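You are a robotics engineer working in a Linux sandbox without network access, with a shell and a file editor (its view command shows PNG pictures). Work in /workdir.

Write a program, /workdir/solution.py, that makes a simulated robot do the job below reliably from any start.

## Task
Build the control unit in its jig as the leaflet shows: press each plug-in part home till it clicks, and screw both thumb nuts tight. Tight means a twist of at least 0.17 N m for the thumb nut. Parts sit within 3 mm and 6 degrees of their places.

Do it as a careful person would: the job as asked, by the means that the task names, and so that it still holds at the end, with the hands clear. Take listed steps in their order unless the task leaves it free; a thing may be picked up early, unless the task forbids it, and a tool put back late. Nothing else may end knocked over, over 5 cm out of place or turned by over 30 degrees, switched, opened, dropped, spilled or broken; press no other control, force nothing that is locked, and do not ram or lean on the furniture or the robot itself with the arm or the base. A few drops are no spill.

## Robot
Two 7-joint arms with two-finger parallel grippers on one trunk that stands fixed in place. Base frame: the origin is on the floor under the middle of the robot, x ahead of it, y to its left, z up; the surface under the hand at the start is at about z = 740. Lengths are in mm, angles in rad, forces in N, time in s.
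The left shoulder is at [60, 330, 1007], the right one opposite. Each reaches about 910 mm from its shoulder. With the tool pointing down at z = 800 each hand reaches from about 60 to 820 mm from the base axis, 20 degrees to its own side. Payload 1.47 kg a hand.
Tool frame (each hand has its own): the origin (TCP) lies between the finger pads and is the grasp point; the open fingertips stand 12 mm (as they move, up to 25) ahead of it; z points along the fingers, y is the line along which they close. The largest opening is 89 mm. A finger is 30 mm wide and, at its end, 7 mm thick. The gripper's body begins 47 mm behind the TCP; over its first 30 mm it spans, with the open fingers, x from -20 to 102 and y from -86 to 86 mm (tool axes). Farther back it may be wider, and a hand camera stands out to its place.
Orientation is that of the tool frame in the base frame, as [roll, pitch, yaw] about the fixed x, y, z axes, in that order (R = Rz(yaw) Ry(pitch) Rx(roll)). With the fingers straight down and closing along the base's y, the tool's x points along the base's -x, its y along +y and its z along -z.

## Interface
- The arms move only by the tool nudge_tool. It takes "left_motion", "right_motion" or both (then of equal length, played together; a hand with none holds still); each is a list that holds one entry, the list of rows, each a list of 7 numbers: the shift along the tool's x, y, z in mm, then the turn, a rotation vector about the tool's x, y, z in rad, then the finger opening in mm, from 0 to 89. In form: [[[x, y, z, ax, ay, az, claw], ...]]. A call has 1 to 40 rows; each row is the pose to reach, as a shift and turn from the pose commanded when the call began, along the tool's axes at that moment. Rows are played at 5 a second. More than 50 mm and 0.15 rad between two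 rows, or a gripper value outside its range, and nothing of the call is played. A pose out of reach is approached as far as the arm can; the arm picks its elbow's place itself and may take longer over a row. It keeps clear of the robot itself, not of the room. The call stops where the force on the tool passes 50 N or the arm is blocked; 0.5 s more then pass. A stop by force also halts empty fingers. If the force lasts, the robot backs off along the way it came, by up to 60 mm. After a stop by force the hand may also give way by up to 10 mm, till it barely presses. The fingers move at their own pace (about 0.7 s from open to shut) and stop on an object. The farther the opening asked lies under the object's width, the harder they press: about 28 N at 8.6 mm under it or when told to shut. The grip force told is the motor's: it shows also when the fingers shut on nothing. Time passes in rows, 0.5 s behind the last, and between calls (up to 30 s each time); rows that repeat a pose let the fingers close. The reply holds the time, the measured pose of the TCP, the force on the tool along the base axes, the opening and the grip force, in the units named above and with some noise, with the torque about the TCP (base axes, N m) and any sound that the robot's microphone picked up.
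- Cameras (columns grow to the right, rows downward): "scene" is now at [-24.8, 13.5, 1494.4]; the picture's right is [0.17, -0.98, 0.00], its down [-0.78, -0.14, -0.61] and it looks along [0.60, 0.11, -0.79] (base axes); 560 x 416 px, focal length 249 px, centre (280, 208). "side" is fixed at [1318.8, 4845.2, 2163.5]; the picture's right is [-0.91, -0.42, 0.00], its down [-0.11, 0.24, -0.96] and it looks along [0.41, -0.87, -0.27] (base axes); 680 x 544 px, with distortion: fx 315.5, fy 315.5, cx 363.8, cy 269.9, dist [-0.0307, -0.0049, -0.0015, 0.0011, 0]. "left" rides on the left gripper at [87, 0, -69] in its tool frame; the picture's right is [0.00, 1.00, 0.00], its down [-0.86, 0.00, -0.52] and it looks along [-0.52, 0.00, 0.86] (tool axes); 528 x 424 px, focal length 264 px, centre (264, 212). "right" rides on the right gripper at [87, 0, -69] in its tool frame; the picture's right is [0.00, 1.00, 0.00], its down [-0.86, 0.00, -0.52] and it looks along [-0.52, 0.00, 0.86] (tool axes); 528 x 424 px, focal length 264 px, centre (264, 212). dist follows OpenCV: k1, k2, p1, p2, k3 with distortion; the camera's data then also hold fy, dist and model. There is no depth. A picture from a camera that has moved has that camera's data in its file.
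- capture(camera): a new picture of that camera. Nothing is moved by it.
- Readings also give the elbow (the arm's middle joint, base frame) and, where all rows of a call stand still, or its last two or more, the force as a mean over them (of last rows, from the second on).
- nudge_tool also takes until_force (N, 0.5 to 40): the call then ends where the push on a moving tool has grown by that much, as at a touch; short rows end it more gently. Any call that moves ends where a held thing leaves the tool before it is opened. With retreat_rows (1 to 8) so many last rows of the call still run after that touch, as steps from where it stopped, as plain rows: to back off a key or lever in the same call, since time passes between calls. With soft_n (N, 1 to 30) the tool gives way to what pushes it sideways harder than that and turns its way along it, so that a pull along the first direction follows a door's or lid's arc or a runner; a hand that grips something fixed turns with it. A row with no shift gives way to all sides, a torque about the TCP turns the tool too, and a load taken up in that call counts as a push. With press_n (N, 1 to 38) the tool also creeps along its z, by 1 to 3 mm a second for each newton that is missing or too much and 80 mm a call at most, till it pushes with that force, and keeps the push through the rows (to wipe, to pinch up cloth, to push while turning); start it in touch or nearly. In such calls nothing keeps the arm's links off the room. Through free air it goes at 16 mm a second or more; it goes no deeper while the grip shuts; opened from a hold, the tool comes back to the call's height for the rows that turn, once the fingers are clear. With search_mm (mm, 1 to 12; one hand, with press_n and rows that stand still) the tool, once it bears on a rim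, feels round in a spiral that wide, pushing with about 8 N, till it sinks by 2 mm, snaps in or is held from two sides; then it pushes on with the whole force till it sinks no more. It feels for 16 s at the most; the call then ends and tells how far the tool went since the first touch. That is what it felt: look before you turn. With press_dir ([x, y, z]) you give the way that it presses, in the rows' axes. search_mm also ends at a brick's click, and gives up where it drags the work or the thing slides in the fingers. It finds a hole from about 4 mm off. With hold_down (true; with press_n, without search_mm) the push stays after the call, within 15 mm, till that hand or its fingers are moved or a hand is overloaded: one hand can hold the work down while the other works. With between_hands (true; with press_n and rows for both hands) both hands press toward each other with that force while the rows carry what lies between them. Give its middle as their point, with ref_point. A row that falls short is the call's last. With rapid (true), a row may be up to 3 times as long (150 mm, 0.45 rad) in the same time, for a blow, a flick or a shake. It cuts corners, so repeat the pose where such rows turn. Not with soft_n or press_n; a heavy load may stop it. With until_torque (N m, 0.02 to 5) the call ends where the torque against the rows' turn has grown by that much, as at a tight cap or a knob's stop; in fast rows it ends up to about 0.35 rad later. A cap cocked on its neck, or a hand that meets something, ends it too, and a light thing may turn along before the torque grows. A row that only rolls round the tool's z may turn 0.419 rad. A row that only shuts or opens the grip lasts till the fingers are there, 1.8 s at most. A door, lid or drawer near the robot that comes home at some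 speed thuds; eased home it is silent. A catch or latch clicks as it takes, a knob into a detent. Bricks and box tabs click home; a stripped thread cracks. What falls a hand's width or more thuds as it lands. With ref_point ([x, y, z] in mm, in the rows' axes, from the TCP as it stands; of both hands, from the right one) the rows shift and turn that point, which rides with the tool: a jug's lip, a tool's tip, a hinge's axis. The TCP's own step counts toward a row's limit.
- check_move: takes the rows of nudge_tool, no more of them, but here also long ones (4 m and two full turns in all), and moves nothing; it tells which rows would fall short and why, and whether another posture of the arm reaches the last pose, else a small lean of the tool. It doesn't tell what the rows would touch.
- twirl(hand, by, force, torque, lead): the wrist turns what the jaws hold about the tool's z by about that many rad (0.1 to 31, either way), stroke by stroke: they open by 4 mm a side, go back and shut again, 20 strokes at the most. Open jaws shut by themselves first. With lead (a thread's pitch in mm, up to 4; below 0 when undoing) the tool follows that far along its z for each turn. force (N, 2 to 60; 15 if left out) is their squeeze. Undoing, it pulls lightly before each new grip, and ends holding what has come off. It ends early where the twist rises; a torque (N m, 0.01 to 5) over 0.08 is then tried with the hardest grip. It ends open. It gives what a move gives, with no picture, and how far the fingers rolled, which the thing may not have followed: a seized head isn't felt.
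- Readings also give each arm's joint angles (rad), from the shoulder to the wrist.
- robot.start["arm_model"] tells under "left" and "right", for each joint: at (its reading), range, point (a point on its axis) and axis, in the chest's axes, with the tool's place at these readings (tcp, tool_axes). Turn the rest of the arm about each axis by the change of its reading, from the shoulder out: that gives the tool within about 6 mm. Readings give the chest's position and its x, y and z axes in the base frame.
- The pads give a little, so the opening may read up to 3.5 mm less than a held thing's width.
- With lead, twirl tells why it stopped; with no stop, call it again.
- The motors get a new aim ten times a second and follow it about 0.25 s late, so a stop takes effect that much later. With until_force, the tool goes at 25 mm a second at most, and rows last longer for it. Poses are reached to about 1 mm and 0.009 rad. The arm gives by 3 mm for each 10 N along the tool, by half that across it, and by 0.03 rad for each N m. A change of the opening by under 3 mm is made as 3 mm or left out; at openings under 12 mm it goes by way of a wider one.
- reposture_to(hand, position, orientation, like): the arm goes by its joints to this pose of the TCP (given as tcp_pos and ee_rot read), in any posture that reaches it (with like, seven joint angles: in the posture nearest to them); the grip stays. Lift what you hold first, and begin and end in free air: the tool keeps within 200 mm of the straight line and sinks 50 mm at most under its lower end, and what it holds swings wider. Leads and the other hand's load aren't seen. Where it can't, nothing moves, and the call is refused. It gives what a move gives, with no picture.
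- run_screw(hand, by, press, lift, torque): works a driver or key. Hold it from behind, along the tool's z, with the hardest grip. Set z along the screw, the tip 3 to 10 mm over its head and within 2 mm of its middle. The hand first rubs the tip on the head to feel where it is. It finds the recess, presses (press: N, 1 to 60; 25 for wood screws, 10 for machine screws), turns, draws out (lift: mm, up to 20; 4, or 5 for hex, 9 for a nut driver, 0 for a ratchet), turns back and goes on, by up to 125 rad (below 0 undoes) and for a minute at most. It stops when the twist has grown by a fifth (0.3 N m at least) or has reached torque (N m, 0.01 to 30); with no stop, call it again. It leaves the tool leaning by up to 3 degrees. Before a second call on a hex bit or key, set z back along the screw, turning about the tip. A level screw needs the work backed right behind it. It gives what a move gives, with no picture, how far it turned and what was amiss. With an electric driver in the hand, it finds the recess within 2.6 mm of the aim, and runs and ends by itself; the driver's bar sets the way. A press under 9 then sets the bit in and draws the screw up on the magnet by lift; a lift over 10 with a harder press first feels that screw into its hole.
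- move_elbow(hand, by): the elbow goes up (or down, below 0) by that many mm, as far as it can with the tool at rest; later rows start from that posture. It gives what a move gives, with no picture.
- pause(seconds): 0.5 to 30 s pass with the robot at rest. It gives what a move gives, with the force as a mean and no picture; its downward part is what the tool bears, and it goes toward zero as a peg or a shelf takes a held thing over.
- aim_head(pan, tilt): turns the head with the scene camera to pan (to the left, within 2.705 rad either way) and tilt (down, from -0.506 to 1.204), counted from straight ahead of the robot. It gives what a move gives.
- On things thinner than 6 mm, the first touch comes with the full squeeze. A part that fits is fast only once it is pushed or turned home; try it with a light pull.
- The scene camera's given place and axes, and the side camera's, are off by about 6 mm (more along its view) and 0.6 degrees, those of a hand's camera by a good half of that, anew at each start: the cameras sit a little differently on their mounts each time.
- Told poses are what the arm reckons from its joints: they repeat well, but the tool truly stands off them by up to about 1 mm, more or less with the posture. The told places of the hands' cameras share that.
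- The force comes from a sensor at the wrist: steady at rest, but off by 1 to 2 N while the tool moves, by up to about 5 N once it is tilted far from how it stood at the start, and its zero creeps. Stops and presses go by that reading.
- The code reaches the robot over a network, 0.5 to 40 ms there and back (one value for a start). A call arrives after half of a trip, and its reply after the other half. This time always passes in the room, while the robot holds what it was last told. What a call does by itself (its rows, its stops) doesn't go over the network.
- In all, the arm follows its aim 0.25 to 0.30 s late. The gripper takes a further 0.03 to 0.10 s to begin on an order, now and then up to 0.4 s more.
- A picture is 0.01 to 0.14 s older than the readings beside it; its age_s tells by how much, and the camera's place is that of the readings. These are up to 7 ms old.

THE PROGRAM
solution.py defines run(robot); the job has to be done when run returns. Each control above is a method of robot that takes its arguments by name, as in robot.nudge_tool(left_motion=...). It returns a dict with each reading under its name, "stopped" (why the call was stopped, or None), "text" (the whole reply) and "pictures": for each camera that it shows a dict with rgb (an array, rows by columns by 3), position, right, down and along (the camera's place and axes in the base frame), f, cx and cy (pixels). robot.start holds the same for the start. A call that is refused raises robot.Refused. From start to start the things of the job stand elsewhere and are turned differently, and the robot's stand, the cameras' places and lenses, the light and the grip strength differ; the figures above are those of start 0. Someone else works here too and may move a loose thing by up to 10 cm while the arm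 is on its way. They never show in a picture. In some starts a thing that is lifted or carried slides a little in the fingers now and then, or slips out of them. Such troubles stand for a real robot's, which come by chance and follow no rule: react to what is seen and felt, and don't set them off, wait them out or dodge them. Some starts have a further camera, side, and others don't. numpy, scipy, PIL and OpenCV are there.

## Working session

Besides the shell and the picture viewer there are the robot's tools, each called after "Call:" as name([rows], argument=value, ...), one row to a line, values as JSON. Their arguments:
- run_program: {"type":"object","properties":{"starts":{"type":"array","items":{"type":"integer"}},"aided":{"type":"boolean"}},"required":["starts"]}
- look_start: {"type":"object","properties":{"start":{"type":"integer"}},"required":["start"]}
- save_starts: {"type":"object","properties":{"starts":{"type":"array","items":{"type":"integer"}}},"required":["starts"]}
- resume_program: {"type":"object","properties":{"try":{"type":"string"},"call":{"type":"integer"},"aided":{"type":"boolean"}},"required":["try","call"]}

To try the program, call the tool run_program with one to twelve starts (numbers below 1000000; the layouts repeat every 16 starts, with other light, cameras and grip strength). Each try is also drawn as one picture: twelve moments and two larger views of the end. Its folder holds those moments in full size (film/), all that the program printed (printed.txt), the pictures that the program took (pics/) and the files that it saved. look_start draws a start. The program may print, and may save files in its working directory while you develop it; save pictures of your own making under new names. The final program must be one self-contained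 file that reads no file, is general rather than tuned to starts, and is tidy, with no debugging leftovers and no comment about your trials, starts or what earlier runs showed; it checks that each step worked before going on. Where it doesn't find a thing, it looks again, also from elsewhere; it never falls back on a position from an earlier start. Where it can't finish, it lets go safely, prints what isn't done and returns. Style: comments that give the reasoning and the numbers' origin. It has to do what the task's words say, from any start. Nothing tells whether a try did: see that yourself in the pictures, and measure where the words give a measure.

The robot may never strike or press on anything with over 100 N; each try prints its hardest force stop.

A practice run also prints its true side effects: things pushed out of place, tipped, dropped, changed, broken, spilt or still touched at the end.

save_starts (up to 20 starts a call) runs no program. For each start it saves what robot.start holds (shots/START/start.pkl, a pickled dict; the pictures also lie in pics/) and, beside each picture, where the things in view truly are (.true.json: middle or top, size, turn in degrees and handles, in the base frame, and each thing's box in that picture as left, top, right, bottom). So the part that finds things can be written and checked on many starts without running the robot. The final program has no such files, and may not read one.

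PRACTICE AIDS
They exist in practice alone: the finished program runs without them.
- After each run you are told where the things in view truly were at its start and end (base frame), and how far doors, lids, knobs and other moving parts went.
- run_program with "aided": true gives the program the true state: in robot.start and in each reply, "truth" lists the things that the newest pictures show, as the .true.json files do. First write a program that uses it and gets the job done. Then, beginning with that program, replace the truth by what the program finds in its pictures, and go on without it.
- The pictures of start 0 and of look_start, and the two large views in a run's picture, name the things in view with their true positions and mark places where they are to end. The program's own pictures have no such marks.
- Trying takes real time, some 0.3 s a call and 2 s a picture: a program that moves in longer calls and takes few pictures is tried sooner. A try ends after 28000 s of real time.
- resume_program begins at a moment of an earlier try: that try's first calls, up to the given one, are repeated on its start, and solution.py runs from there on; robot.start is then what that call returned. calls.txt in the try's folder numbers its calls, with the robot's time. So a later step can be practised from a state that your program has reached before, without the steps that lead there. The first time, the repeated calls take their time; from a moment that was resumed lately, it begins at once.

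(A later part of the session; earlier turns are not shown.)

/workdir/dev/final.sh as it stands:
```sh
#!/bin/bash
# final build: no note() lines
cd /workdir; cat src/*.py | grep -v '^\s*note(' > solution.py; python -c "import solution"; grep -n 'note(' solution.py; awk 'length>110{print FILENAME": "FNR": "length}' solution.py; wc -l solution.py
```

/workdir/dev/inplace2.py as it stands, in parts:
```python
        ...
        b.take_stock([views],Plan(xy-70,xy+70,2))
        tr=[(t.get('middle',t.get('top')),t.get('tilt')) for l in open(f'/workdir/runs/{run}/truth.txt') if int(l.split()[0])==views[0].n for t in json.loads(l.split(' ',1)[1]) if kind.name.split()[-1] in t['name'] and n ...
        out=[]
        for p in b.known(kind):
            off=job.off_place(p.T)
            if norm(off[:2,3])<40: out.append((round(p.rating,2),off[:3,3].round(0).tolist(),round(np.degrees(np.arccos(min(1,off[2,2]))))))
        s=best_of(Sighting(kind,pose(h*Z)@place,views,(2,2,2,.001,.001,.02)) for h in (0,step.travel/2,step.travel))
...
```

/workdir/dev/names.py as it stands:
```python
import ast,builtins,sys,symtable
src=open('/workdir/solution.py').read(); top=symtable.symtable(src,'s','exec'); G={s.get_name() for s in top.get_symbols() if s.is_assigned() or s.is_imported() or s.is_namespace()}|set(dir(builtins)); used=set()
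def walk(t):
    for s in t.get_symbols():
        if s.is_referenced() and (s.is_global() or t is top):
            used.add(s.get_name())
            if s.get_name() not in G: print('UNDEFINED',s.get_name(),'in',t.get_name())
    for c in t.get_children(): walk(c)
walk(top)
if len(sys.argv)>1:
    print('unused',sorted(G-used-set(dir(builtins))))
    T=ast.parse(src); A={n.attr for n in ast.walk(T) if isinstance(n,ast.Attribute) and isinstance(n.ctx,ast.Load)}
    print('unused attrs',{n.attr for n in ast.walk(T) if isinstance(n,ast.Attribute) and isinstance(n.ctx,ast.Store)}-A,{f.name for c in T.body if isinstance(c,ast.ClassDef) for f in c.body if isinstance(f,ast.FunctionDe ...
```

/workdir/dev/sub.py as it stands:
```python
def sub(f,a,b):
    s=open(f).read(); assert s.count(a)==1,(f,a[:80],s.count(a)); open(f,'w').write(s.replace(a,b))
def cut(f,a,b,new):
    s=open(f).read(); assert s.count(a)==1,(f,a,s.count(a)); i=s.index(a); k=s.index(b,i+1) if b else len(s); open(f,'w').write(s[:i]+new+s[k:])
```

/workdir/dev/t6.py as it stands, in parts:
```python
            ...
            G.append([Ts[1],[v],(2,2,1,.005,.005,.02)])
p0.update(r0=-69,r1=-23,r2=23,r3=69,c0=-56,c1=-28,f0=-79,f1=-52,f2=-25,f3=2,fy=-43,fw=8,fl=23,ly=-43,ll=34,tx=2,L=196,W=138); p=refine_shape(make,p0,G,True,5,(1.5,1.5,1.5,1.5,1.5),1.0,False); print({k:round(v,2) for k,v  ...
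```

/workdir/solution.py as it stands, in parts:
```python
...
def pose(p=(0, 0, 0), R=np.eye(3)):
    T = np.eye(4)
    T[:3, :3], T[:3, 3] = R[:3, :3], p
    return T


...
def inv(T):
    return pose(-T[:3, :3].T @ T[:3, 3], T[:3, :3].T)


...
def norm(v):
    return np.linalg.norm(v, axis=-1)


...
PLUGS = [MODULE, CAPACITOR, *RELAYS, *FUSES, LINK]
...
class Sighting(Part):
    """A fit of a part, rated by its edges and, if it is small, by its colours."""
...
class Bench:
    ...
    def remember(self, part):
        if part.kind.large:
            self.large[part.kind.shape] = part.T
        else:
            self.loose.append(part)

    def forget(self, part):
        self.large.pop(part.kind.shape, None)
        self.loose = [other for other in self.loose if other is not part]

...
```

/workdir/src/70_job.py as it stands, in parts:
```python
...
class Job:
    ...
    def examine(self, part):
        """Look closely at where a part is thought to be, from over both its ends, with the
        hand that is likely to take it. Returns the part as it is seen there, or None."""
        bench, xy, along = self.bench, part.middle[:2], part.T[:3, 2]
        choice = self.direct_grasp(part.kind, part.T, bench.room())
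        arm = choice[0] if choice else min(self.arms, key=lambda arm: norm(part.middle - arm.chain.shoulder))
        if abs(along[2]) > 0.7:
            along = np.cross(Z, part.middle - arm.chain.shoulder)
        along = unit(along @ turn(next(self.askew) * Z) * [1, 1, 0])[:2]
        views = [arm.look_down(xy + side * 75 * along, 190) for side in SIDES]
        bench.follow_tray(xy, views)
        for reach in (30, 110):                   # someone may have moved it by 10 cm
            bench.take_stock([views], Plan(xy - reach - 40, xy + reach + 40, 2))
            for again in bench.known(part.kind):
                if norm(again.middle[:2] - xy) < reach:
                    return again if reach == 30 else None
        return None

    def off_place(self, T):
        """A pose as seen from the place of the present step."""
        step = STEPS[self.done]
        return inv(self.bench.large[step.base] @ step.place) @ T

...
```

```bash
cd /workdir; sed -i "s/t.get('middle',t.get('top'))/t['centre']/g" dev/inplace2.py; python dev/inplace2.py 2>&1 | sed 's/np.float64//g' | cut -c1-220
```

```text
020_start84 762 bus link free [((0.67), [-6.0, -1.0, -7.0], 90)] socket 0.62 [ 0.4 -1.3 -0.3] truth [([517.0, 104.0, 778.0], 90)]
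020_start84 832 bus link free [] socket -0.0 [0. 0. 9.] truth []
021_start91 350 logic module free [((0.65), [-1.0, -1.0, 3.0], 12)] socket 0.45 [ 0.7 -0.2  3. ] truth [([512.0, 151.0, 783.0], 12)]
022_start102 613 red fuse free [((0.7), [0.0, 0.0, 2.0], 2)] socket 0.75 [0.2 0.5 2.7] truth [([468.0, 253.0, 774.0], 1)]
022_start94 905 bus link free [((0.39), [-9.0, -8.0, 2.0], 68)] socket 0.17 [-0.7 -2.2  0.4] truth [([459.0, 263.0, 783.0], 180)]
024_start211 743 blue fuse free [((0.73), [0.0, 0.0, 6.0], 0)] socket 0.72 [0.1 0.1 6.5] truth [([466.0, 247.0, 778.0], 4)]
024_start215 795 bus link free [((0.64), [-3.0, -1.0, 3.0], 33)] socket 0.65 [-0.2 -0.7  2.1] truth [([517.0, 72.0, 775.0], 0)]
024_start227 827 green fuse free [((0.53), [-0.0, -1.0, 4.0], 30)] socket 0.27 [-0.5  0.   6.3] truth [([471.0, 275.0, 777.0], 29)]
024_start227 845 green fuse free [((0.73), [1.0, 2.0, 3.0], 27)] socket 0.39 [1.  2.2 5.3] truth [([474.0, 274.0, 776.0], 27)]
019_start74 622 logic module free [((0.59), [-3.0, -1.0, 3.0], 12)] socket 0.44 [-0.3 -0.9  1.8] truth [([612.0, 103.0, 783.0], 11)]
018_start62 563 black relay free [((0.31), [0.0, 2.0, -6.0], 17)] socket 0.25 [-0.9 -1.4 -0.5] truth [([555.0, 230.0, 785.0], 26)]
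018_start59 1119 bus link free [((0.41), [19.0, 1.0, -7.0], 18)] socket -0.34 [ 2.1 -1.8 -0.3] truth [([469.0, 142.0, 773.0], 180)]
017_start51 1212 bus link free [((0.53), [-0.0, 1.0, 9.0], 0)] socket 0.56 [-0.2  1.1  8.6] truth [([470.0, 172.0, 783.0], 0)]
017_start54 851 yellow fuse free [((0.74), [21.0, 15.0, -10.0], 60)] socket -0.28 [ 0.5 -0.3 -2.5] truth [([481.0, 267.0, 767.0], 60)]
017_start50 534 black relay free [((0.6), [-0.0, -0.0, -25.0], 180)] socket 0.68 [-0.1 -0.5  0. ] truth [([558.0, 177.0, 790.0], 180)]
```

```bash
cd /workdir; python - <<'E'
import sys; sys.path.insert(0,'dev')
from sub import *
import inspect; print(inspect.getsource(sub))
E
sed -n 1,60p src/30_vision.py
```

```text
def sub(f,a,b):
    s=open(f).read(); assert s.count(a)==1,(f,a[:80],s.count(a)); open(f,'w').write(s.replace(a,b))


# ---------------------------------------------------------------------------
# Seeing: colours propose where a thing is, its edges say exactly where.
# ---------------------------------------------------------------------------
# Ranges of hue (degrees), saturation and brightness (the mat's is 1) of the
# materials, once a picture is balanced on the mat.
COLOURS = {
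    "mat": ((190, 214), (0.2, 0.8), (0.25, 2)),
    "blue": ((216, 239), (0.45, 2), (0.18, 9)),
    "purple": ((242, 280), (0.33, 2), (0.2, 9)),
    "red": ((-18, 9), (0.42, 2), (0.2, 9)),
    "orange": ((10, 32), (0.33, 2), (0.12, 9)),
    "yellow": ((33, 70), (0.32, 2), (0.12, 9)),
    "green": ((110, 143), (0.45, 2), (0.3, 9)),
    "board": ((130, 170), (0.2, 2), (0.15, 9)),
    "black": (None, (-1, 0.5), (-1, 0.46)),
    "hole": (None, (-1, 2), (-1, 0.6)),
    "white": (None, (-1, 0.24), (0.6, 9)),
    "grey": (None, (-1, 0.2), (0.4, 9)),
}
MAT_RGB = np.array([0.52, 0.78, 1.0])


def sample(image, pixels):
    flat = pixels.reshape(len(pixels), -1, 2).astype(np.float32)
    values = cv2.remap(image, flat, None, cv2.INTER_LINEAR, borderMode=cv2.BORDER_REPLICATE)
    return values.reshape(pixels.shape[:-1] + image.shape[2:])


def balance(views):
    """The gains that give the blue mat its standard colour in these views."""
    few = np.vstack([cv2.blur(view.raw, (3, 3))[::4, ::4] for view in views]).astype(np.float32)
    hue, sat, val = cv2.split(cv2.cvtColor(few, cv2.COLOR_RGB2HSV))
    mat = few[(abs(hue - 205) < 20) & (sat > 0.25) & (sat < 0.8) & (val > 50)]
    return MAT_RGB / np.median(mat[mat[:, 2] >= np.percentile(mat[:, 2], 30)], 0)


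class View:
    """One picture, its camera's pose, and the bodies that hide parts of it."""

    def __init__(self, picture, T, blockers, gain, shade=1.0):
        self.picture, self.T, self.blockers, self.gain = picture, T, list(blockers), gain
        self.shade = shade                        # how little of the light may reach its subject
        self.raw, self.f = picture["rgb"], picture["f"]
        self.centre = np.array([picture["cx"], picture["cy"]]) - 0.5
        self.size = np.array(self.raw.shape[1::-1])
        self.maps, self.colours = {}, {}          # what has been worked out from the picture

    @property
    def rgb(self):
        if "rgb" not in self.maps:
            self.maps["rgb"] = cv2.GaussianBlur((self.raw * self.gain).astype(np.float32), (0, 0), 0.6)
        return self.maps["rgb"]

    @property
    def edges(self):
        """Per pixel: 0 where the picture is even or only grainy, 1 at a clear edge."""
        if "edges" not in self.maps:
            slope = norm(np.dstack(np.gradient(cv2.GaussianBlur(self.rgb, (0, 0), 0.6), axis=(0, 1))))
            self.maps["edges"] = np.clip((slope - 0.025) / 0.07, 0, 1)
```

```bash
cd /workdir; python - <<'E'
import sys; sys.path.insert(0,'dev')
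from sub import *
f='src/70_job.py'
sub(f,"""                    return again if reach == 30 else None
        return None
""","""                    return self.straightened(again, views) if reach == 30 else None
        return None

    def straightened(self, part, views):
        \"\"\"A socket hides the legs, so a plug that stands in its own may seem to lean. It is
        taken to stand straight if that suits the pictures about as well.\"\"\"
        off = self.off_place(part.T)
        if part.kind in PLUGS and norm(off[:2, 3]) < 6 and off[2, 2] > 0.7:
            T = part.T @ inv(off) @ pose(off[2, 3] * Z)
            straight = Sighting(part.kind, T, views, (2, 2, 2, 0.001, 0.001, 0.02))
            if straight.rating > part.rating - 0.03:
                self.bench.forget(part)
                self.bench.remember(straight)
                return straight
        return part
""")
sub('dev/inplace2.py',"""            off=job.off_place(p.T)
""","""            p=job.straightened(p,views); off=job.off_place(p.T)
""")
E
python dev/inplace2.py 2>&1 | sed 's/np.float64//g' | cut -c1-200 | head -9; dev/final.sh; python dev/names.py x; grep -n -i -E "start[ _]?[0-9]|trial|earlier|debug|TODO|run [0-9]" solution.py | head
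```

```text
020_start84 762 bus link free [((0.67), [-6.0, -1.0, -7.0], 90)] socket 0.62 [ 0.4 -1.3 -0.3] truth [([517.0, 104.0, 778.0], 90)]
020_start84 832 bus link free [] socket -0.0 [0. 0. 9.] truth []
021_start91 350 logic module free [((0.65), [-1.0, -1.0, 3.0], 12)] socket 0.45 [ 0.7 -0.2  3. ] truth [([512.0, 151.0, 783.0], 12)]
022_start102 613 red fuse free [((0.75), [0.0, 0.0, 3.0], 0)] socket 0.75 [0.2 0.5 2.7] truth [([468.0, 253.0, 774.0], 1)]
022_start94 905 bus link free [((0.39), [-9.0, -8.0, 2.0], 68)] socket 0.17 [-0.7 -2.2  0.4] truth [([459.0, 263.0, 783.0], 180)]
024_start211 743 blue fuse free [((0.72), [0.0, 0.0, 6.0], 0)] socket 0.72 [0.1 0.1 6.5] truth [([466.0, 247.0, 778.0], 4)]
024_start215 795 bus link free [((0.65), [-0.0, -1.0, 2.0], 0)] socket 0.65 [-0.2 -0.7  2.1] truth [([517.0, 72.0, 775.0], 0)]
024_start227 827 green fuse free [((0.53), [-0.0, -1.0, 4.0], 30)] socket 0.27 [-0.5  0.   6.3] truth [([471.0, 275.0, 777.0], 29)]
024_start227 845 green fuse free [((0.73), [1.0, 2.0, 3.0], 27)] socket 0.39 [1.  2.2 5.3] truth [([474.0, 274.0, 776.0], 27)]
2260 solution.py
unused ['BOARD_TOP', 'COVER_TOP', 'fuse', 'run']
unused attrs set() set()
```

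```bash
cd /workdir; cp solution.py keep/solution_025.py; df -h /workdir | tail -1; free -m | head -2
```

```text
/dev/vda        252G   15G   67G  18% /
               total        used        free      shared  buff/cache   available
Mem:            3984         419        3489          13         368        3565
```

Call:
run_program(starts=[306,307,308,309,310,311,312,313,314,315])

```text
start 306: the program ran to its end; ended at 1858 s after 993 calls; force stops 0; side effects: none; picture: runs/025_start306/film.png
truly, at the start (base frame, mm): copper block middle [677.0, 54.0, 744.0], turned 7.0 degrees; power board middle [456.0, 603.0, 752.0], turned -120.0 degrees; unit cover middle [759.0, 534.0, 769.0], turned 111.0 degrees; white spacer middle [461.0, -155.0, 767.0], turned 106.0 degrees; white spacer middle [620.0, 175.0, 761.0], turned -100.0 degrees; black relay middle [663.0, 245.0, 754.0], turned 102.0 degrees; orange relay middle [482.0, -205.0, 760.0], turned -114.0 degrees; black relay middle [577.0, -111.0, 760.0], turned 118.0 degrees; black relay middle [793.0, -129.0, 754.0], turned -56.0 degrees; yellow fuse middle [391.0, 51.0, 742.0], turned 102.0 degrees; red fuse middle [326.0, -104.0, 742.0], turned 80.0 degrees; green fuse middle [710.0, -43.0, 742.0], turned -153.0 degrees; blue fuse middle [412.0, -109.0, 757.0], turned -90.0 degrees; bus link middle [368.0, 118.0, 746.0], turned -80.0 degrees; bus link middle [353.0, 170.0, 746.0], turned -106.0 degrees; logic module middle [595.0, 35.0, 749.0], turned -92.0 degrees
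truly, at the end (base frame, mm): unit cover middle [508.0, 200.0, 795.0], turned -90.0 degrees; thumb nut middle [515.0, 116.0, 813.0], turned 26.0 degrees; thumb nut middle [515.0, 284.0, 813.0], turned 176.0 degrees; unit case middle [504.0, 200.0, 781.0], turned -90.0 degrees
logic module: the right arm stopped: stopped in row 4 (right hand): the held thing left the tool; the commanded pose is now the measured one
blue fuse: it doesn't find its way in
cover: the cover slipped out of the left hand
The control unit is built.

start 307: the program ran to its end; ended at 1915 s after 1020 calls; force stops 0; side effects: none; picture: runs/025_start307/film.png
truly, at the start (base frame, mm): copper block middle [697.0, 126.0, 744.0], turned -179.0 degrees; power board middle [399.0, 532.0, 752.0], turned 82.0 degrees; unit cover middle [618.0, 595.0, 769.0], turned 121.0 degrees; white spacer middle [613.0, 20.0, 767.0], turned 31.0 degrees; white spacer middle [599.0, -233.0, 761.0], turned -103.0 degrees; black relay middle [368.0, 224.0, 754.0], turned 152.0 degrees; orange relay middle [568.0, 97.0, 757.0], turned 72.0 degrees; black relay middle [695.0, 322.0, 754.0], turned 46.0 degrees; black relay middle [631.0, 333.0, 756.0], turned 3.0 degrees; yellow fuse middle [381.0, -113.0, 748.0], turned -175.0 degrees; red fuse middle [571.0, 45.0, 748.0], turned -63.0 degrees; green fuse middle [562.0, -23.0, 748.0], turned -40.0 degrees; blue fuse middle [368.0, 341.0, 742.0], turned 177.0 degrees; bus link middle [370.0, 169.0, 746.0], turned 129.0 degrees; bus link middle [343.0, 15.0, 746.0], turned 156.0 degrees; logic module middle [462.0, -278.0, 744.0], turned 140.0 degrees
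truly, at the end (base frame, mm): power board middle [509.0, 251.0, 772.0], turned -90.0 degrees; unit cover middle [509.0, 250.0, 795.0], turned -90.0 degrees; thumb nut middle [515.0, 166.0, 813.0], turned 149.0 degrees; thumb nut middle [515.0, 334.0, 813.0], turned 101.0 degrees; unit case middle [504.0, 250.0, 781.0], turned -90.0 degrees
yellow fuse: the left hand didn't get the yellow fuse
The control unit is built.

start 308: the program ran to its end; ended at 1783 s after 964 calls; force stops 0; side effects: none; picture: runs/025_start308/film.png
truly, at the start (base frame, mm): copper block middle [641.0, -270.0, 750.0], turned -81.0 degrees; power board middle [481.0, 448.0, 752.0], turned -85.0 degrees; unit cover middle [695.0, 517.0, 769.0], turned 168.0 degrees; white spacer middle [498.0, -352.0, 761.0], turned -52.0 degrees; white spacer middle [397.0, 163.0, 761.0], turned 82.0 degrees; black relay middle [412.0, -163.0, 757.0], turned 180.0 degrees; orange relay middle [749.0, -146.0, 754.0], turned -4.0 degrees; black relay middle [396.0, 70.0, 754.0], turned -103.0 degrees; black relay middle [552.0, -272.0, 760.0], turned -75.0 degrees; yellow fuse middle [424.0, 2.0, 742.0], turned 46.0 degrees; red fuse middle [406.0, 268.0, 742.0], turned -79.0 degrees; green fuse middle [646.0, -344.0, 742.0], turned 16.0 degrees; blue fuse middle [398.0, -288.0, 742.0], turned 157.0 degrees; bus link middle [537.0, -84.0, 752.0], turned -114.0 degrees; bus link middle [731.0, 95.0, 746.0], turned -39.0 degrees; logic module middle [741.0, -223.0, 744.0], turned 53.0 degrees
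truly, at the end (base frame, mm): unit cover middle [559.0, 149.0, 795.0], turned -90.0 degrees; thumb nut middle [565.0, 234.0, 813.0], turned 148.0 degrees; thumb nut middle [565.0, 66.0, 813.0], turned 49.0 degrees
blue fuse: reposture_to was refused: it found no way there; nothing moved
The control unit is built.

start 309: the program ran to its end; ended at 1973 s after 1028 calls; force stops 0; side effects: none; picture: runs/025_start309/film.png
truly, at the start (base frame, mm): copper block middle [470.0, -140.0, 748.0], turned 84.0 degrees; power board middle [565.0, 540.0, 752.0], turned -78.0 degrees; unit cover middle [779.0, 522.0, 769.0], turned -4.0 degrees; white spacer middle [766.0, 95.0, 761.0], turned 12.0 degrees; white spacer middle [448.0, 150.0, 761.0], turned 5.0 degrees; black relay middle [732.0, 206.0, 754.0], turned -163.0 degrees; orange relay middle [576.0, -188.0, 758.0], turned -96.0 degrees; black relay middle [532.0, -190.0, 758.0], turned -92.0 degrees; black relay middle [740.0, -229.0, 754.0], turned 163.0 degrees; yellow fuse middle [811.0, -132.0, 742.0], turned -123.0 degrees; red fuse middle [444.0, 68.0, 742.0], turned 23.0 degrees; green fuse middle [804.0, -6.0, 742.0], turned -55.0 degrees; blue fuse middle [557.0, 94.0, 742.0], turned 39.0 degrees; bus link middle [829.0, -66.0, 746.0], turned -120.0 degrees; bus link middle [468.0, -234.0, 746.0], turned -154.0 degrees; logic module middle [450.0, 227.0, 744.0], turned 152.0 degrees
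truly, at the end (base frame, mm): power board middle [610.0, 250.0, 772.0], turned -91.0 degrees; unit cover middle [610.0, 249.0, 795.0], turned -91.0 degrees; white spacer middle [615.0, 165.0, 783.0], turned -48.0 degrees; thumb nut middle [615.0, 166.0, 813.0], turned -58.0 degrees; thumb nut middle [615.0, 334.0, 813.0], turned -70.0 degrees
The control unit is built.

start 310: the program ran to its end; ended at 1920 s after 1076 calls; force stops 0; side effects: none; picture: runs/025_start310/film.png
truly, at the start (base frame, mm): copper block middle [604.0, -146.0, 750.0], turned -4.0 degrees; power board middle [531.0, 513.0, 752.0], turned -92.0 degrees; unit cover middle [791.0, 471.0, 769.0], turned -79.0 degrees; white spacer middle [344.0, 159.0, 761.0], turned -161.0 degrees; white spacer middle [378.0, 211.0, 761.0], turned -91.0 degrees; black relay middle [487.0, -326.0, 754.0], turned 68.0 degrees; orange relay middle [352.0, -43.0, 754.0], turned -85.0 degrees; black relay middle [682.0, -93.0, 754.0], turned 48.0 degrees; black relay middle [690.0, 176.0, 754.0], turned 128.0 degrees; yellow fuse middle [488.0, -88.0, 748.0], turned 86.0 degrees; red fuse middle [622.0, 266.0, 742.0], turned -128.0 degrees; green fuse middle [344.0, 31.0, 742.0], turned 29.0 degrees; blue fuse middle [396.0, -95.0, 748.0], turned 24.0 degrees; bus link middle [591.0, -312.0, 746.0], turned -4.0 degrees; bus link middle [455.0, -274.0, 746.0], turned 75.0 degrees; logic module middle [381.0, -135.0, 750.0], turned 178.0 degrees
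truly, at the end (base frame, mm): power board middle [509.0, 199.0, 772.0], turned -90.0 degrees; unit cover middle [510.0, 199.0, 795.0], turned -90.0 degrees; thumb nut middle [515.0, 116.0, 813.0], turned 177.0 degrees; thumb nut middle [515.0, 284.0, 813.0], turned -3.0 degrees; unit case middle [504.0, 200.0, 781.0], turned -90.0 degrees
logic module: it isn't home
logic module: it isn't home
The control unit is built.

start 311: the program ran to its end; ended at 1888 s after 992 calls; force stops 0; side effects: none; picture: runs/025_start311/film.png
truly, at the start (base frame, mm): copper block middle [668.0, -248.0, 750.0], turned -55.0 degrees; power board middle [458.0, 490.0, 752.0], turned -96.0 degrees; unit cover middle [661.0, 482.0, 769.0], turned 180.0 degrees; white spacer middle [652.0, -195.0, 767.0], turned 140.0 degrees; white spacer middle [589.0, -144.0, 767.0], turned -104.0 degrees; black relay middle [385.0, -155.0, 754.0], turned 44.0 degrees; orange relay middle [538.0, -231.0, 760.0], turned -94.0 degrees; black relay middle [704.0, 52.0, 754.0], turned 164.0 degrees; black relay middle [726.0, -231.0, 754.0], turned 98.0 degrees; yellow fuse middle [490.0, -42.0, 748.0], turned 19.0 degrees; red fuse middle [410.0, 45.0, 742.0], turned 25.0 degrees; green fuse middle [398.0, -207.0, 742.0], turned 117.0 degrees; blue fuse middle [408.0, -40.0, 742.0], turned -137.0 degrees; bus link middle [521.0, -357.0, 746.0], turned 71.0 degrees; bus link middle [464.0, -237.0, 757.0], turned 116.0 degrees; logic module middle [642.0, -133.0, 750.0], turned -53.0 degrees
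truly, at the end (base frame, mm): unit cover middle [559.0, 150.0, 795.0], turned -90.0 degrees; thumb nut middle [565.0, 234.0, 813.0], turned 100.0 degrees; thumb nut middle [565.0, 66.0, 813.0], turned -39.0 degrees
bus link: the left hand didn't get the bus link
The control unit is built.

start 312: the program ran to its end; ended at 2068 s after 1114 calls; force stops 0; side effects: none; picture: runs/025_start312/film.png
truly, at the start (base frame, mm): copper block middle [339.0, 12.0, 744.0], turned -14.0 degrees; power board middle [444.0, 589.0, 752.0], turned 87.0 degrees; unit cover middle [692.0, 585.0, 769.0], turned -73.0 degrees; white spacer middle [681.0, -105.0, 761.0], turned -142.0 degrees; white spacer middle [521.0, 104.0, 761.0], turned -61.0 degrees; black relay middle [667.0, 2.0, 754.0], turned 2.0 degrees; orange relay middle [578.0, -231.0, 754.0], turned 40.0 degrees; black relay middle [751.0, -128.0, 754.0], turned -38.0 degrees; black relay middle [363.0, 84.0, 754.0], turned 135.0 degrees; yellow fuse middle [693.0, 173.0, 742.0], turned -62.0 degrees; red fuse middle [694.0, 224.0, 742.0], turned -95.0 degrees; green fuse middle [650.0, 141.0, 742.0], turned 84.0 degrees; blue fuse middle [682.0, -44.0, 742.0], turned 1.0 degrees; bus link middle [362.0, 211.0, 746.0], turned 33.0 degrees; bus link middle [673.0, 272.0, 746.0], turned -148.0 degrees; logic module middle [575.0, -142.0, 750.0], turned -67.0 degrees
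truly, at the end (base frame, mm): unit cover middle [511.0, 250.0, 795.0], turned -90.0 degrees; thumb nut middle [515.0, 166.0, 813.0], turned 47.0 degrees; thumb nut middle [515.0, 334.0, 813.0], turned 87.0 degrees; unit case middle [504.0, 250.0, 781.0], turned -90.0 degrees
orange relay: the right arm stopped: stopped in row 21 (right hand): the held thing left the tool; the commanded pose is now the measured one
green fuse: the green fuse is no longer where it was
spacer: the left arm stopped: stopped in row 14 (left hand): the held thing left the tool; the commanded pose is now the measured one
cover: the left arm stopped: stopped in row 12 (left hand): the held thing left the tool; the commanded pose is now the measured one
The control unit is built.

start 313: the program ran to its end; ended at 2147 s after 1057 calls; force stops 0; side effects: none; picture: runs/025_start313/film.png
truly, at the start (base frame, mm): copper block middle [758.0, 153.0, 744.0], turned -8.0 degrees; power board middle [514.0, 487.0, 752.0], turned -120.0 degrees; unit cover middle [775.0, 470.0, 769.0], turned 11.0 degrees; white spacer middle [395.0, -101.0, 761.0], turned 11.0 degrees; white spacer middle [400.0, 83.0, 761.0], turned 64.0 degrees; black relay middle [636.0, -76.0, 760.0], turned 0.0 degrees; orange relay middle [501.0, -170.0, 760.0], turned 156.0 degrees; black relay middle [625.0, -298.0, 754.0], turned 102.0 degrees; black relay middle [496.0, -287.0, 754.0], turned 116.0 degrees; yellow fuse middle [431.0, -61.0, 748.0], turned -178.0 degrees; red fuse middle [673.0, -11.0, 747.0], turned 0.0 degrees; blue fuse middle [502.0, -25.0, 748.0], turned -169.0 degrees; bus link middle [687.0, -67.0, 748.0], turned -44.0 degrees; bus link middle [717.0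, -119.0, 746.0], turned -94.0 degrees; logic module middle [757.0, -39.0, 744.0], turned 60.0 degrees; blue capacitor middle [723.0, 43.0, 749.0], turned -34.0 degrees
truly, at the end (base frame, mm): unit cover middle [559.0, 198.0, 795.0], turned -91.0 degrees; white spacer middle [565.0, 116.0, 783.0], turned 13.0 degrees; thumb nut middle [565.0, 116.0, 813.0], turned -69.0 degrees; thumb nut middle [565.0, 284.0, 813.0], turned -42.0 degrees
yellow fuse: the left hand didn't get the yellow fuse
thumb nut: the fingers met something on their way to the thumb nut
The control unit is built.

start 314: the program ran to its end; ended at 2013 s after 1081 calls; force stops 0; side effects: none; picture: runs/025_start314/film.png
truly, at the start (base frame, mm): copper block middle [688.0, -246.0, 750.0], turned -90.0 degrees; power board middle [545.0, 405.0, 752.0], turned -92.0 degrees; unit cover middle [762.0, 492.0, 769.0], turned 146.0 degrees; white spacer middle [535.0, -358.0, 761.0], turned 139.0 degrees; white spacer middle [493.0, -144.0, 767.0], turned -99.0 degrees; black relay middle [767.0, -289.0, 754.0], turned -133.0 degrees; orange relay middle [742.0, -121.0, 756.0], turned 0.0 degrees; black relay middle [657.0, -318.0, 754.0], turned -111.0 degrees; black relay middle [632.0, 3.0, 754.0], turned 113.0 degrees; yellow fuse middle [442.0, -313.0, 742.0], turned -93.0 degrees; red fuse middle [753.0, -229.0, 742.0], turned 157.0 degrees; green fuse middle [529.0, -72.0, 748.0], turned -51.0 degrees; blue fuse middle [465.0, 48.0, 742.0], turned -135.0 degrees; bus link middle [785.0, 110.0, 746.0], turned -106.0 degrees; bus link middle [564.0, -171.0, 752.0], turned 68.0 degrees; logic module middle [492.0, -16.0, 749.0], turned 43.0 degrees
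truly, at the end (base frame, mm): power board middle [611.0, 150.0, 772.0], turned -90.0 degrees; unit cover middle [610.0, 150.0, 795.0], turned -90.0 degrees; thumb nut middle [615.0, 233.0, 813.0], turned 18.0 degrees; thumb nut middle [615.0, 65.0, 813.0], turned -115.0 degrees
green fuse: no hand can get at the green fuse
blue fuse: the blue fuse is no longer where it was
The control unit is built.

start 315: the program ran to its end; ended at 2240 s after 1198 calls; force stops 0; side effects: none; picture: runs/025_start315/film.png
truly, at the start (base frame, mm): copper block middle [735.0, -71.0, 744.0], turned 80.0 degrees; power board middle [417.0, 456.0, 752.0], turned -91.0 degrees; unit cover middle [629.0, 563.0, 769.0], turned 73.0 degrees; white spacer middle [451.0, -120.0, 767.0], turned -41.0 degrees; white spacer middle [704.0, -265.0, 761.0], turned 81.0 degrees; black relay middle [536.0, 46.0, 756.0], turned 117.0 degrees; orange relay middle [686.0, 92.0, 754.0], turned -147.0 degrees; black relay middle [633.0, 275.0, 754.0], turned -24.0 degrees; black relay middle [401.0, -13.0, 760.0], turned 168.0 degrees; yellow fuse middle [353.0, 135.0, 742.0], turned -1.0 degrees; red fuse middle [345.0, 306.0, 742.0], turned -168.0 degrees; green fuse middle [345.0, 79.0, 742.0], turned -158.0 degrees; blue fuse middle [622.0, -305.0, 742.0], turned 25.0 degrees; bus link middle [619.0, 62.0, 746.0], turned -10.0 degrees; bus link middle [536.0, -238.0, 750.0], turned -90.0 degrees; logic module middle [757.0, -183.0, 744.0], turned -76.0 degrees
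truly, at the end (base frame, mm): unit cover middle [509.0, 200.0, 795.0], turned -90.0 degrees; thumb nut middle [515.0, 116.0, 813.0], turned 20.0 degrees; thumb nut middle [515.0, 284.0, 813.0], turned 163.0 degrees; unit case middle [504.0, 200.0, 781.0], turned -90.0 degrees
copper block: the left arm stopped: stopped in row 5 (left hand): the held thing left the tool; the commanded pose is now the measured one
logic module: the right arm stopped: stopped in row 12 (right hand): the held thing left the tool; the commanded pose is now the measured one
black relay: the right arm stopped: stopped in row 19 (right hand): the held thing left the tool; the commanded pose is now the measured one
red fuse: the right arm stopped: stopped in row 34 (right hand): the held thing left the tool; the commanded pose is now the measured one
thumb nut: the left arm stopped: stopped in row 19 (left hand): the held thing left the tool; the commanded pose is now the measured one
The control unit is built.
```

```bash
cd /workdir; cat dev/sockets.py | head -50; python dev/sockets.py 025; python dev/verify.py 025
```

```text
"""sockets.py RUN: one row per start, the last clear crop of each place -> v/m.png"""
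import sys; sys.path.insert(0,'/workdir/dev')
from lib import *
J={}
for f in glob.glob('/workdir/runs/0[12][0278]_*/truth.txt'):
    s=int(f.split('start')[1].split('/')[0])%16
    if s in J: continue
    for l in open(f):
        c=[t['centre'] for t in json.loads(l.split(' ',1)[1]) if t['name']=='unit case']
        if c: J[s]=(c[0][0]+5.5,c[0][1]); break
rows=[]
for d in sorted(glob.glob(f'/workdir/runs/{sys.argv[1]}_*')):
    s=int(d.split('start')[1]); jig=pose([*J[s%16],740],turn(-np.pi/2*Z)); P=[]
    for f in glob.glob(d+'/pics/*_left.json'):
        c=json.load(open(f)); P.append((int(f.split('/')[-1].split('_')[0]),f[:-5]+'.png',pose(c['position'],frame(c['right'],c['along'])),c))
    P.sort(key=lambda e:-e[0]); row=[]
    for st in STEPS[:1]+STEPS[2:17]:
        p=at(jig@st.place,[0,0,-6+20*(st.base is BOARD)]); out=np.zeros((104,104,3),np.uint8)
        for n,f,T,c in P:
            l=at(inv(T),p); u=l[:2]/l[2]*c['f']+[c['cx'],c['cy']]
            if not(l[2]>0 and norm(l)<330 and 15<u[0]<513 and 15<u[1]<245+0.55*max(0,abs(u[0]-264)-75)) or unit(T[:3,3]-p)[2]<0.62: continue
            r=int(21*264/l[2]); im=cv2.resize(cv2.getRectSubPix(cv2.imread(f),(2*r,2*r),tuple(map(float,u))),(104,104),interpolation=cv2.INTER_CUBIC)
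            h=cv2.cvtColor(cv2.blur(im,(5,5)),cv2.COLOR_BGR2HSV)
            m=((h[...,0]>3)&(h[...,0]<20)&(h[...,1]>110)&(h[...,2]>40)).mean()>0.45 if st.kind is COPPER else ((h[...,0]>60)&(h[...,0]<90)&(h[...,1]>80)&(h[...,2]>25)).mean()>0.12
            if m and (st.kind is not COPPER or n<170): out=(255*(im/255.)**0.75).astype(np.uint8); cv2.putText(out,str(n),(2,11),0,0.38,(0,255,255),1); break
        row.append(out)
    cv2.putText(row[0],str(s),(2,98),0,0.5,(255,255,255),2); rows.append(np.hstack(row))
cv2.imwrite('/workdir/v/m.png',np.vstack(rows))Traceback (most recent call last):
  File "/workdir/dev/sockets.py", line 13, in <module>
    s=int(d.split('start')[1]); jig=pose([*J[s%16],740],turn(-np.pi/2*Z)); P=[]
                                           ~^^^^^^
KeyError: 4
```

```bash
cd /workdir; sed -i 's/^rows=\[\]/for k,v in {2:(510,200),3:(510,250),4:(560,150),5:(610,250),6:(510,200),7:(560,150),8:(510,250),9:(560,200),10:(610,150),11:(510,200)}.items(): J.setdefault(k,v)\nrows=[]/' dev/sockets.py; python dev/sockets.py 025; ls -la v/m.png v/ends.png
```

```text
-rw-r--r-- 1 agent agent 1189740 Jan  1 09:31 v/ends.png
-rw-r--r-- 1 agent agent 2812547 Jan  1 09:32 v/m.png
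```

View /workdir/v/m.png

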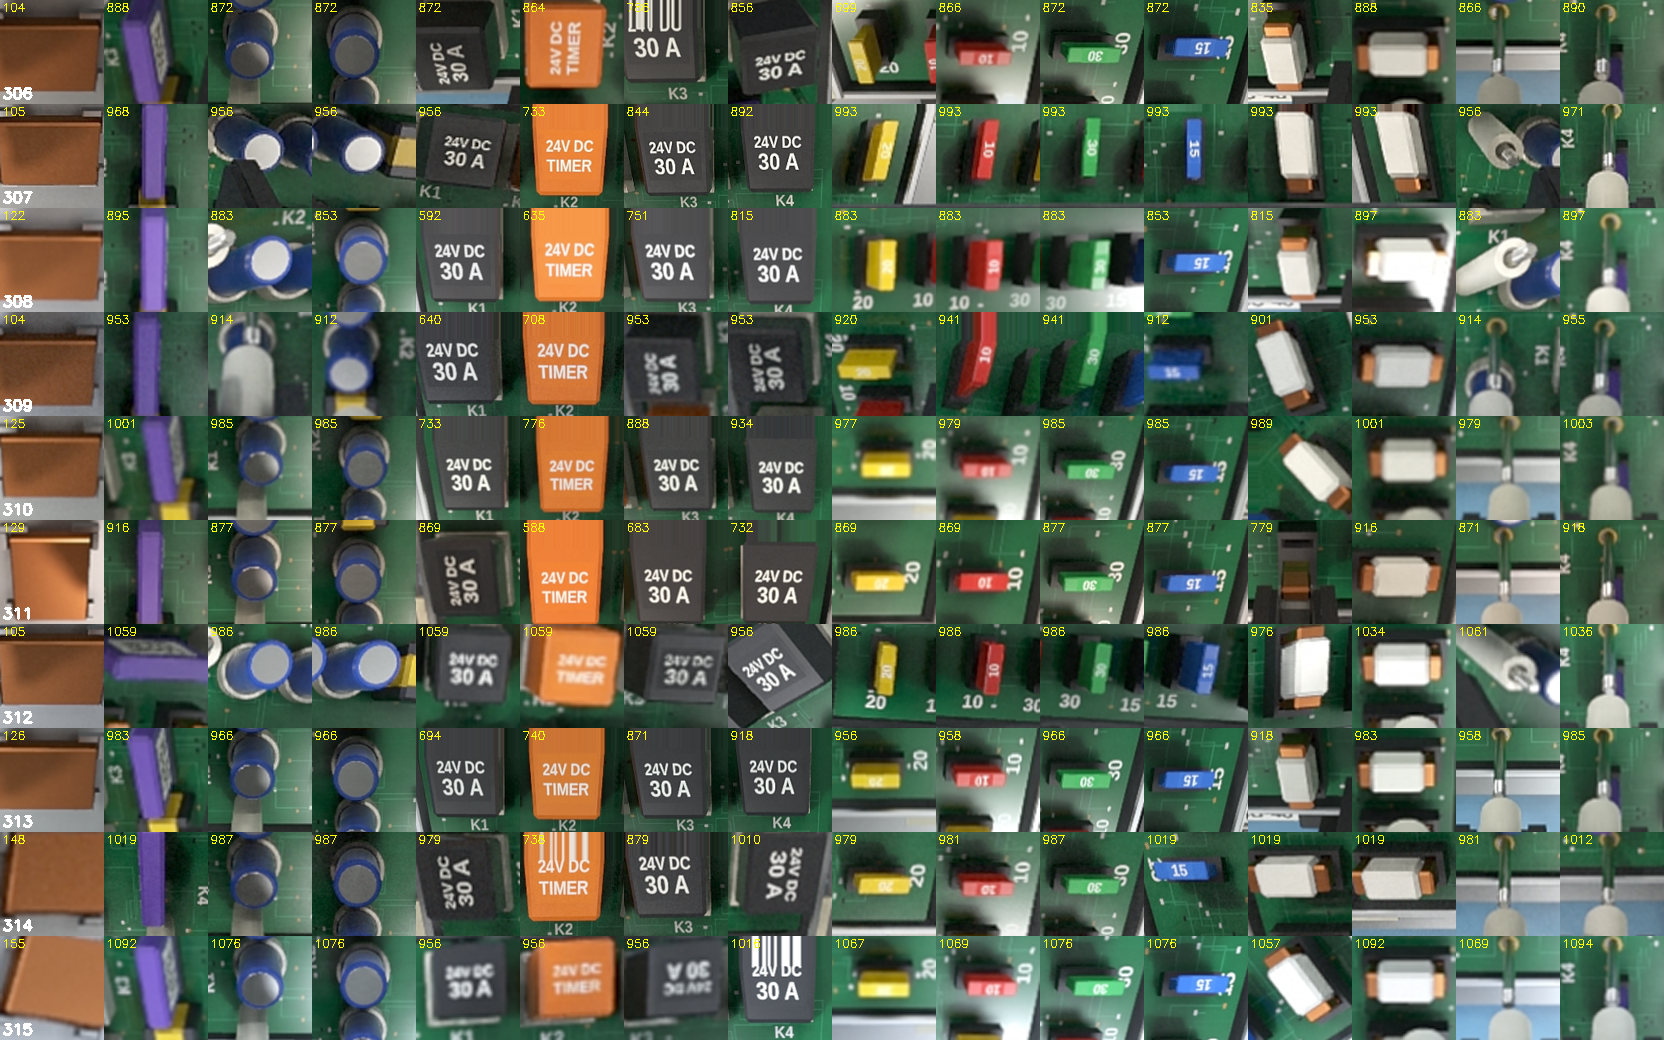

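View /workdir/v/ends.png

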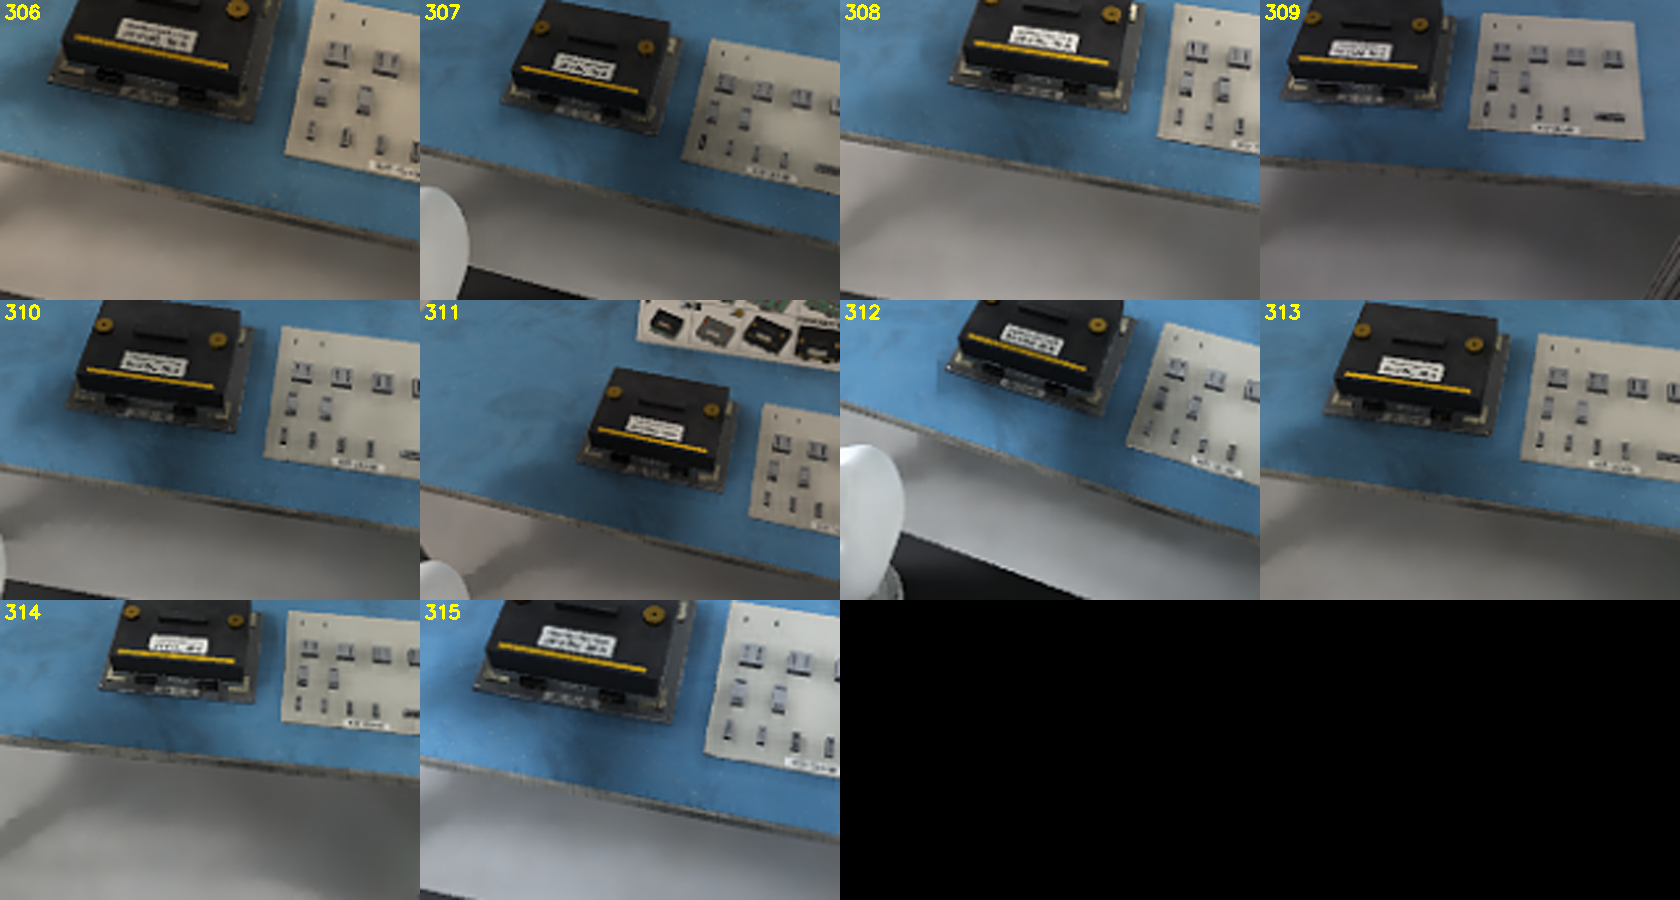

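```bash
cd /workdir; ls runs/025_start311/pics/*left.png | awk -F/ '{split($4,a,"_"); if(a[1]>800&&a[1]<945) printf "%s ", $4}'; echo; cat dev/mont.py | head -12; grep -c . runs/025_start311/calls.txt; grep -i -E "snap|click" runs/025_start311/calls.txt | head -3; tail -5 runs/025_start311/calls.txt | cut -c1-200
```

```text
805_left.png 807_left.png 809_left.png 811_left.png 818_left.png 820_left.png 843_left.png 845_left.png 857_left.png 859_left.png 861_left.png 863_left.png 869_left.png 871_left.png 877_left.png 891_left.png 893_left.png 904_left.png 906_left.png 908_left.png 910_left.png 916_left.png 918_left.png 924_left.png 928_left.png 930_left.png 933_left.png 935_left.png 942_left.png 944_left.png 
import sys,cv2,numpy as np
def mont(files,out,cols=2,scale=1.5,rot=False):
    ims=[]
    for f in files:
        im=cv2.imread(f) if isinstance(f,str) else f
        if rot: im=im[::-1,::-1]
        im=cv2.resize(im,None,fx=scale,fy=scale,interpolation=cv2.INTER_CUBIC if scale>1 else cv2.INTER_AREA)
        if isinstance(f,str) and 'v/' not in f: cv2.putText(im,f.split('/')[-1][:-4],(3,14),0,0.5,(0,255,255),1)
        ims.append(im)
    H=max(i.shape[0] for i in ims);W=max(i.shape[1] for i in ims)
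    ims=[cv2.copyMakeBorder(i,0,H-i.shape[0],0,W-i.shape[1],0) for i in ims]
    while len(ims)%cols: ims.append(np.zeros_like(ims[0]))
992
988 1882.5 s nudge_tool
989 1883.6 s nudge_tool
990 1884.6 s nudge_tool
991 1887.1 s reposture_to
992 1888.1 s nudge_tool
```

```bash
cd /workdir; P=runs/025_start311/pics; python dev/mont.py v/m.png 3 1 0 $P/845_left.png $P/916_left.png $P/924_left.png
```

```text
(no output)
```

View /workdir/v/m.png

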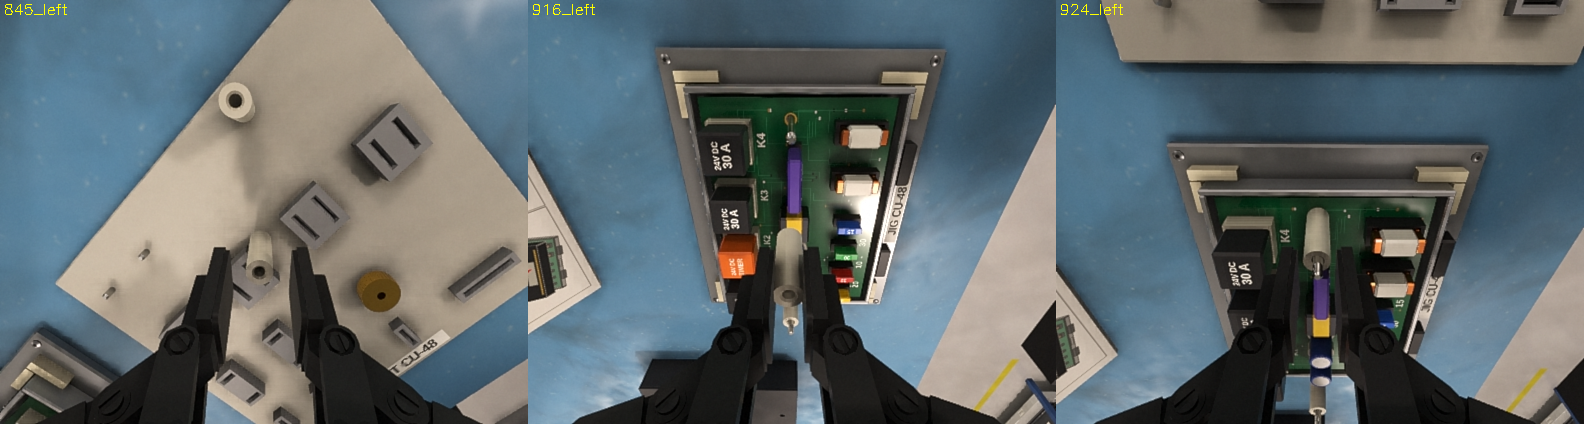

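```bash
cd /workdir; cmp solution.py keep/solution_025.py && echo same; grep -n -E "open\(|imread|imwrite|pickle|json|truth|note\(|os\.|sys\." solution.py | head; grep -n "print(" solution.py; grep -n -E "^import|^from" solution.py; grep -n -i -E "trial|practice|earlier|debug|todo|layout" solution.py | head
```

```text
same
2219:                print(f"{step.kind.name}: {trouble}")
2228:                print(f"survey: {trouble}")
2249:                print(f"standing clear: {trouble}")
2256:        print("The control unit is built.")
2258:        print(f"Stopped: {trouble}.")
2259:        print("Not fitted:", ", ".join(step.kind.name for step in STEPS[job.done:]))
2:import copy
3:import functools
4:import itertools
6:import cv2
7:import numpy as np
8:from scipy.spatial import ConvexHull
9:from scipy.spatial.transform import Rotation
```

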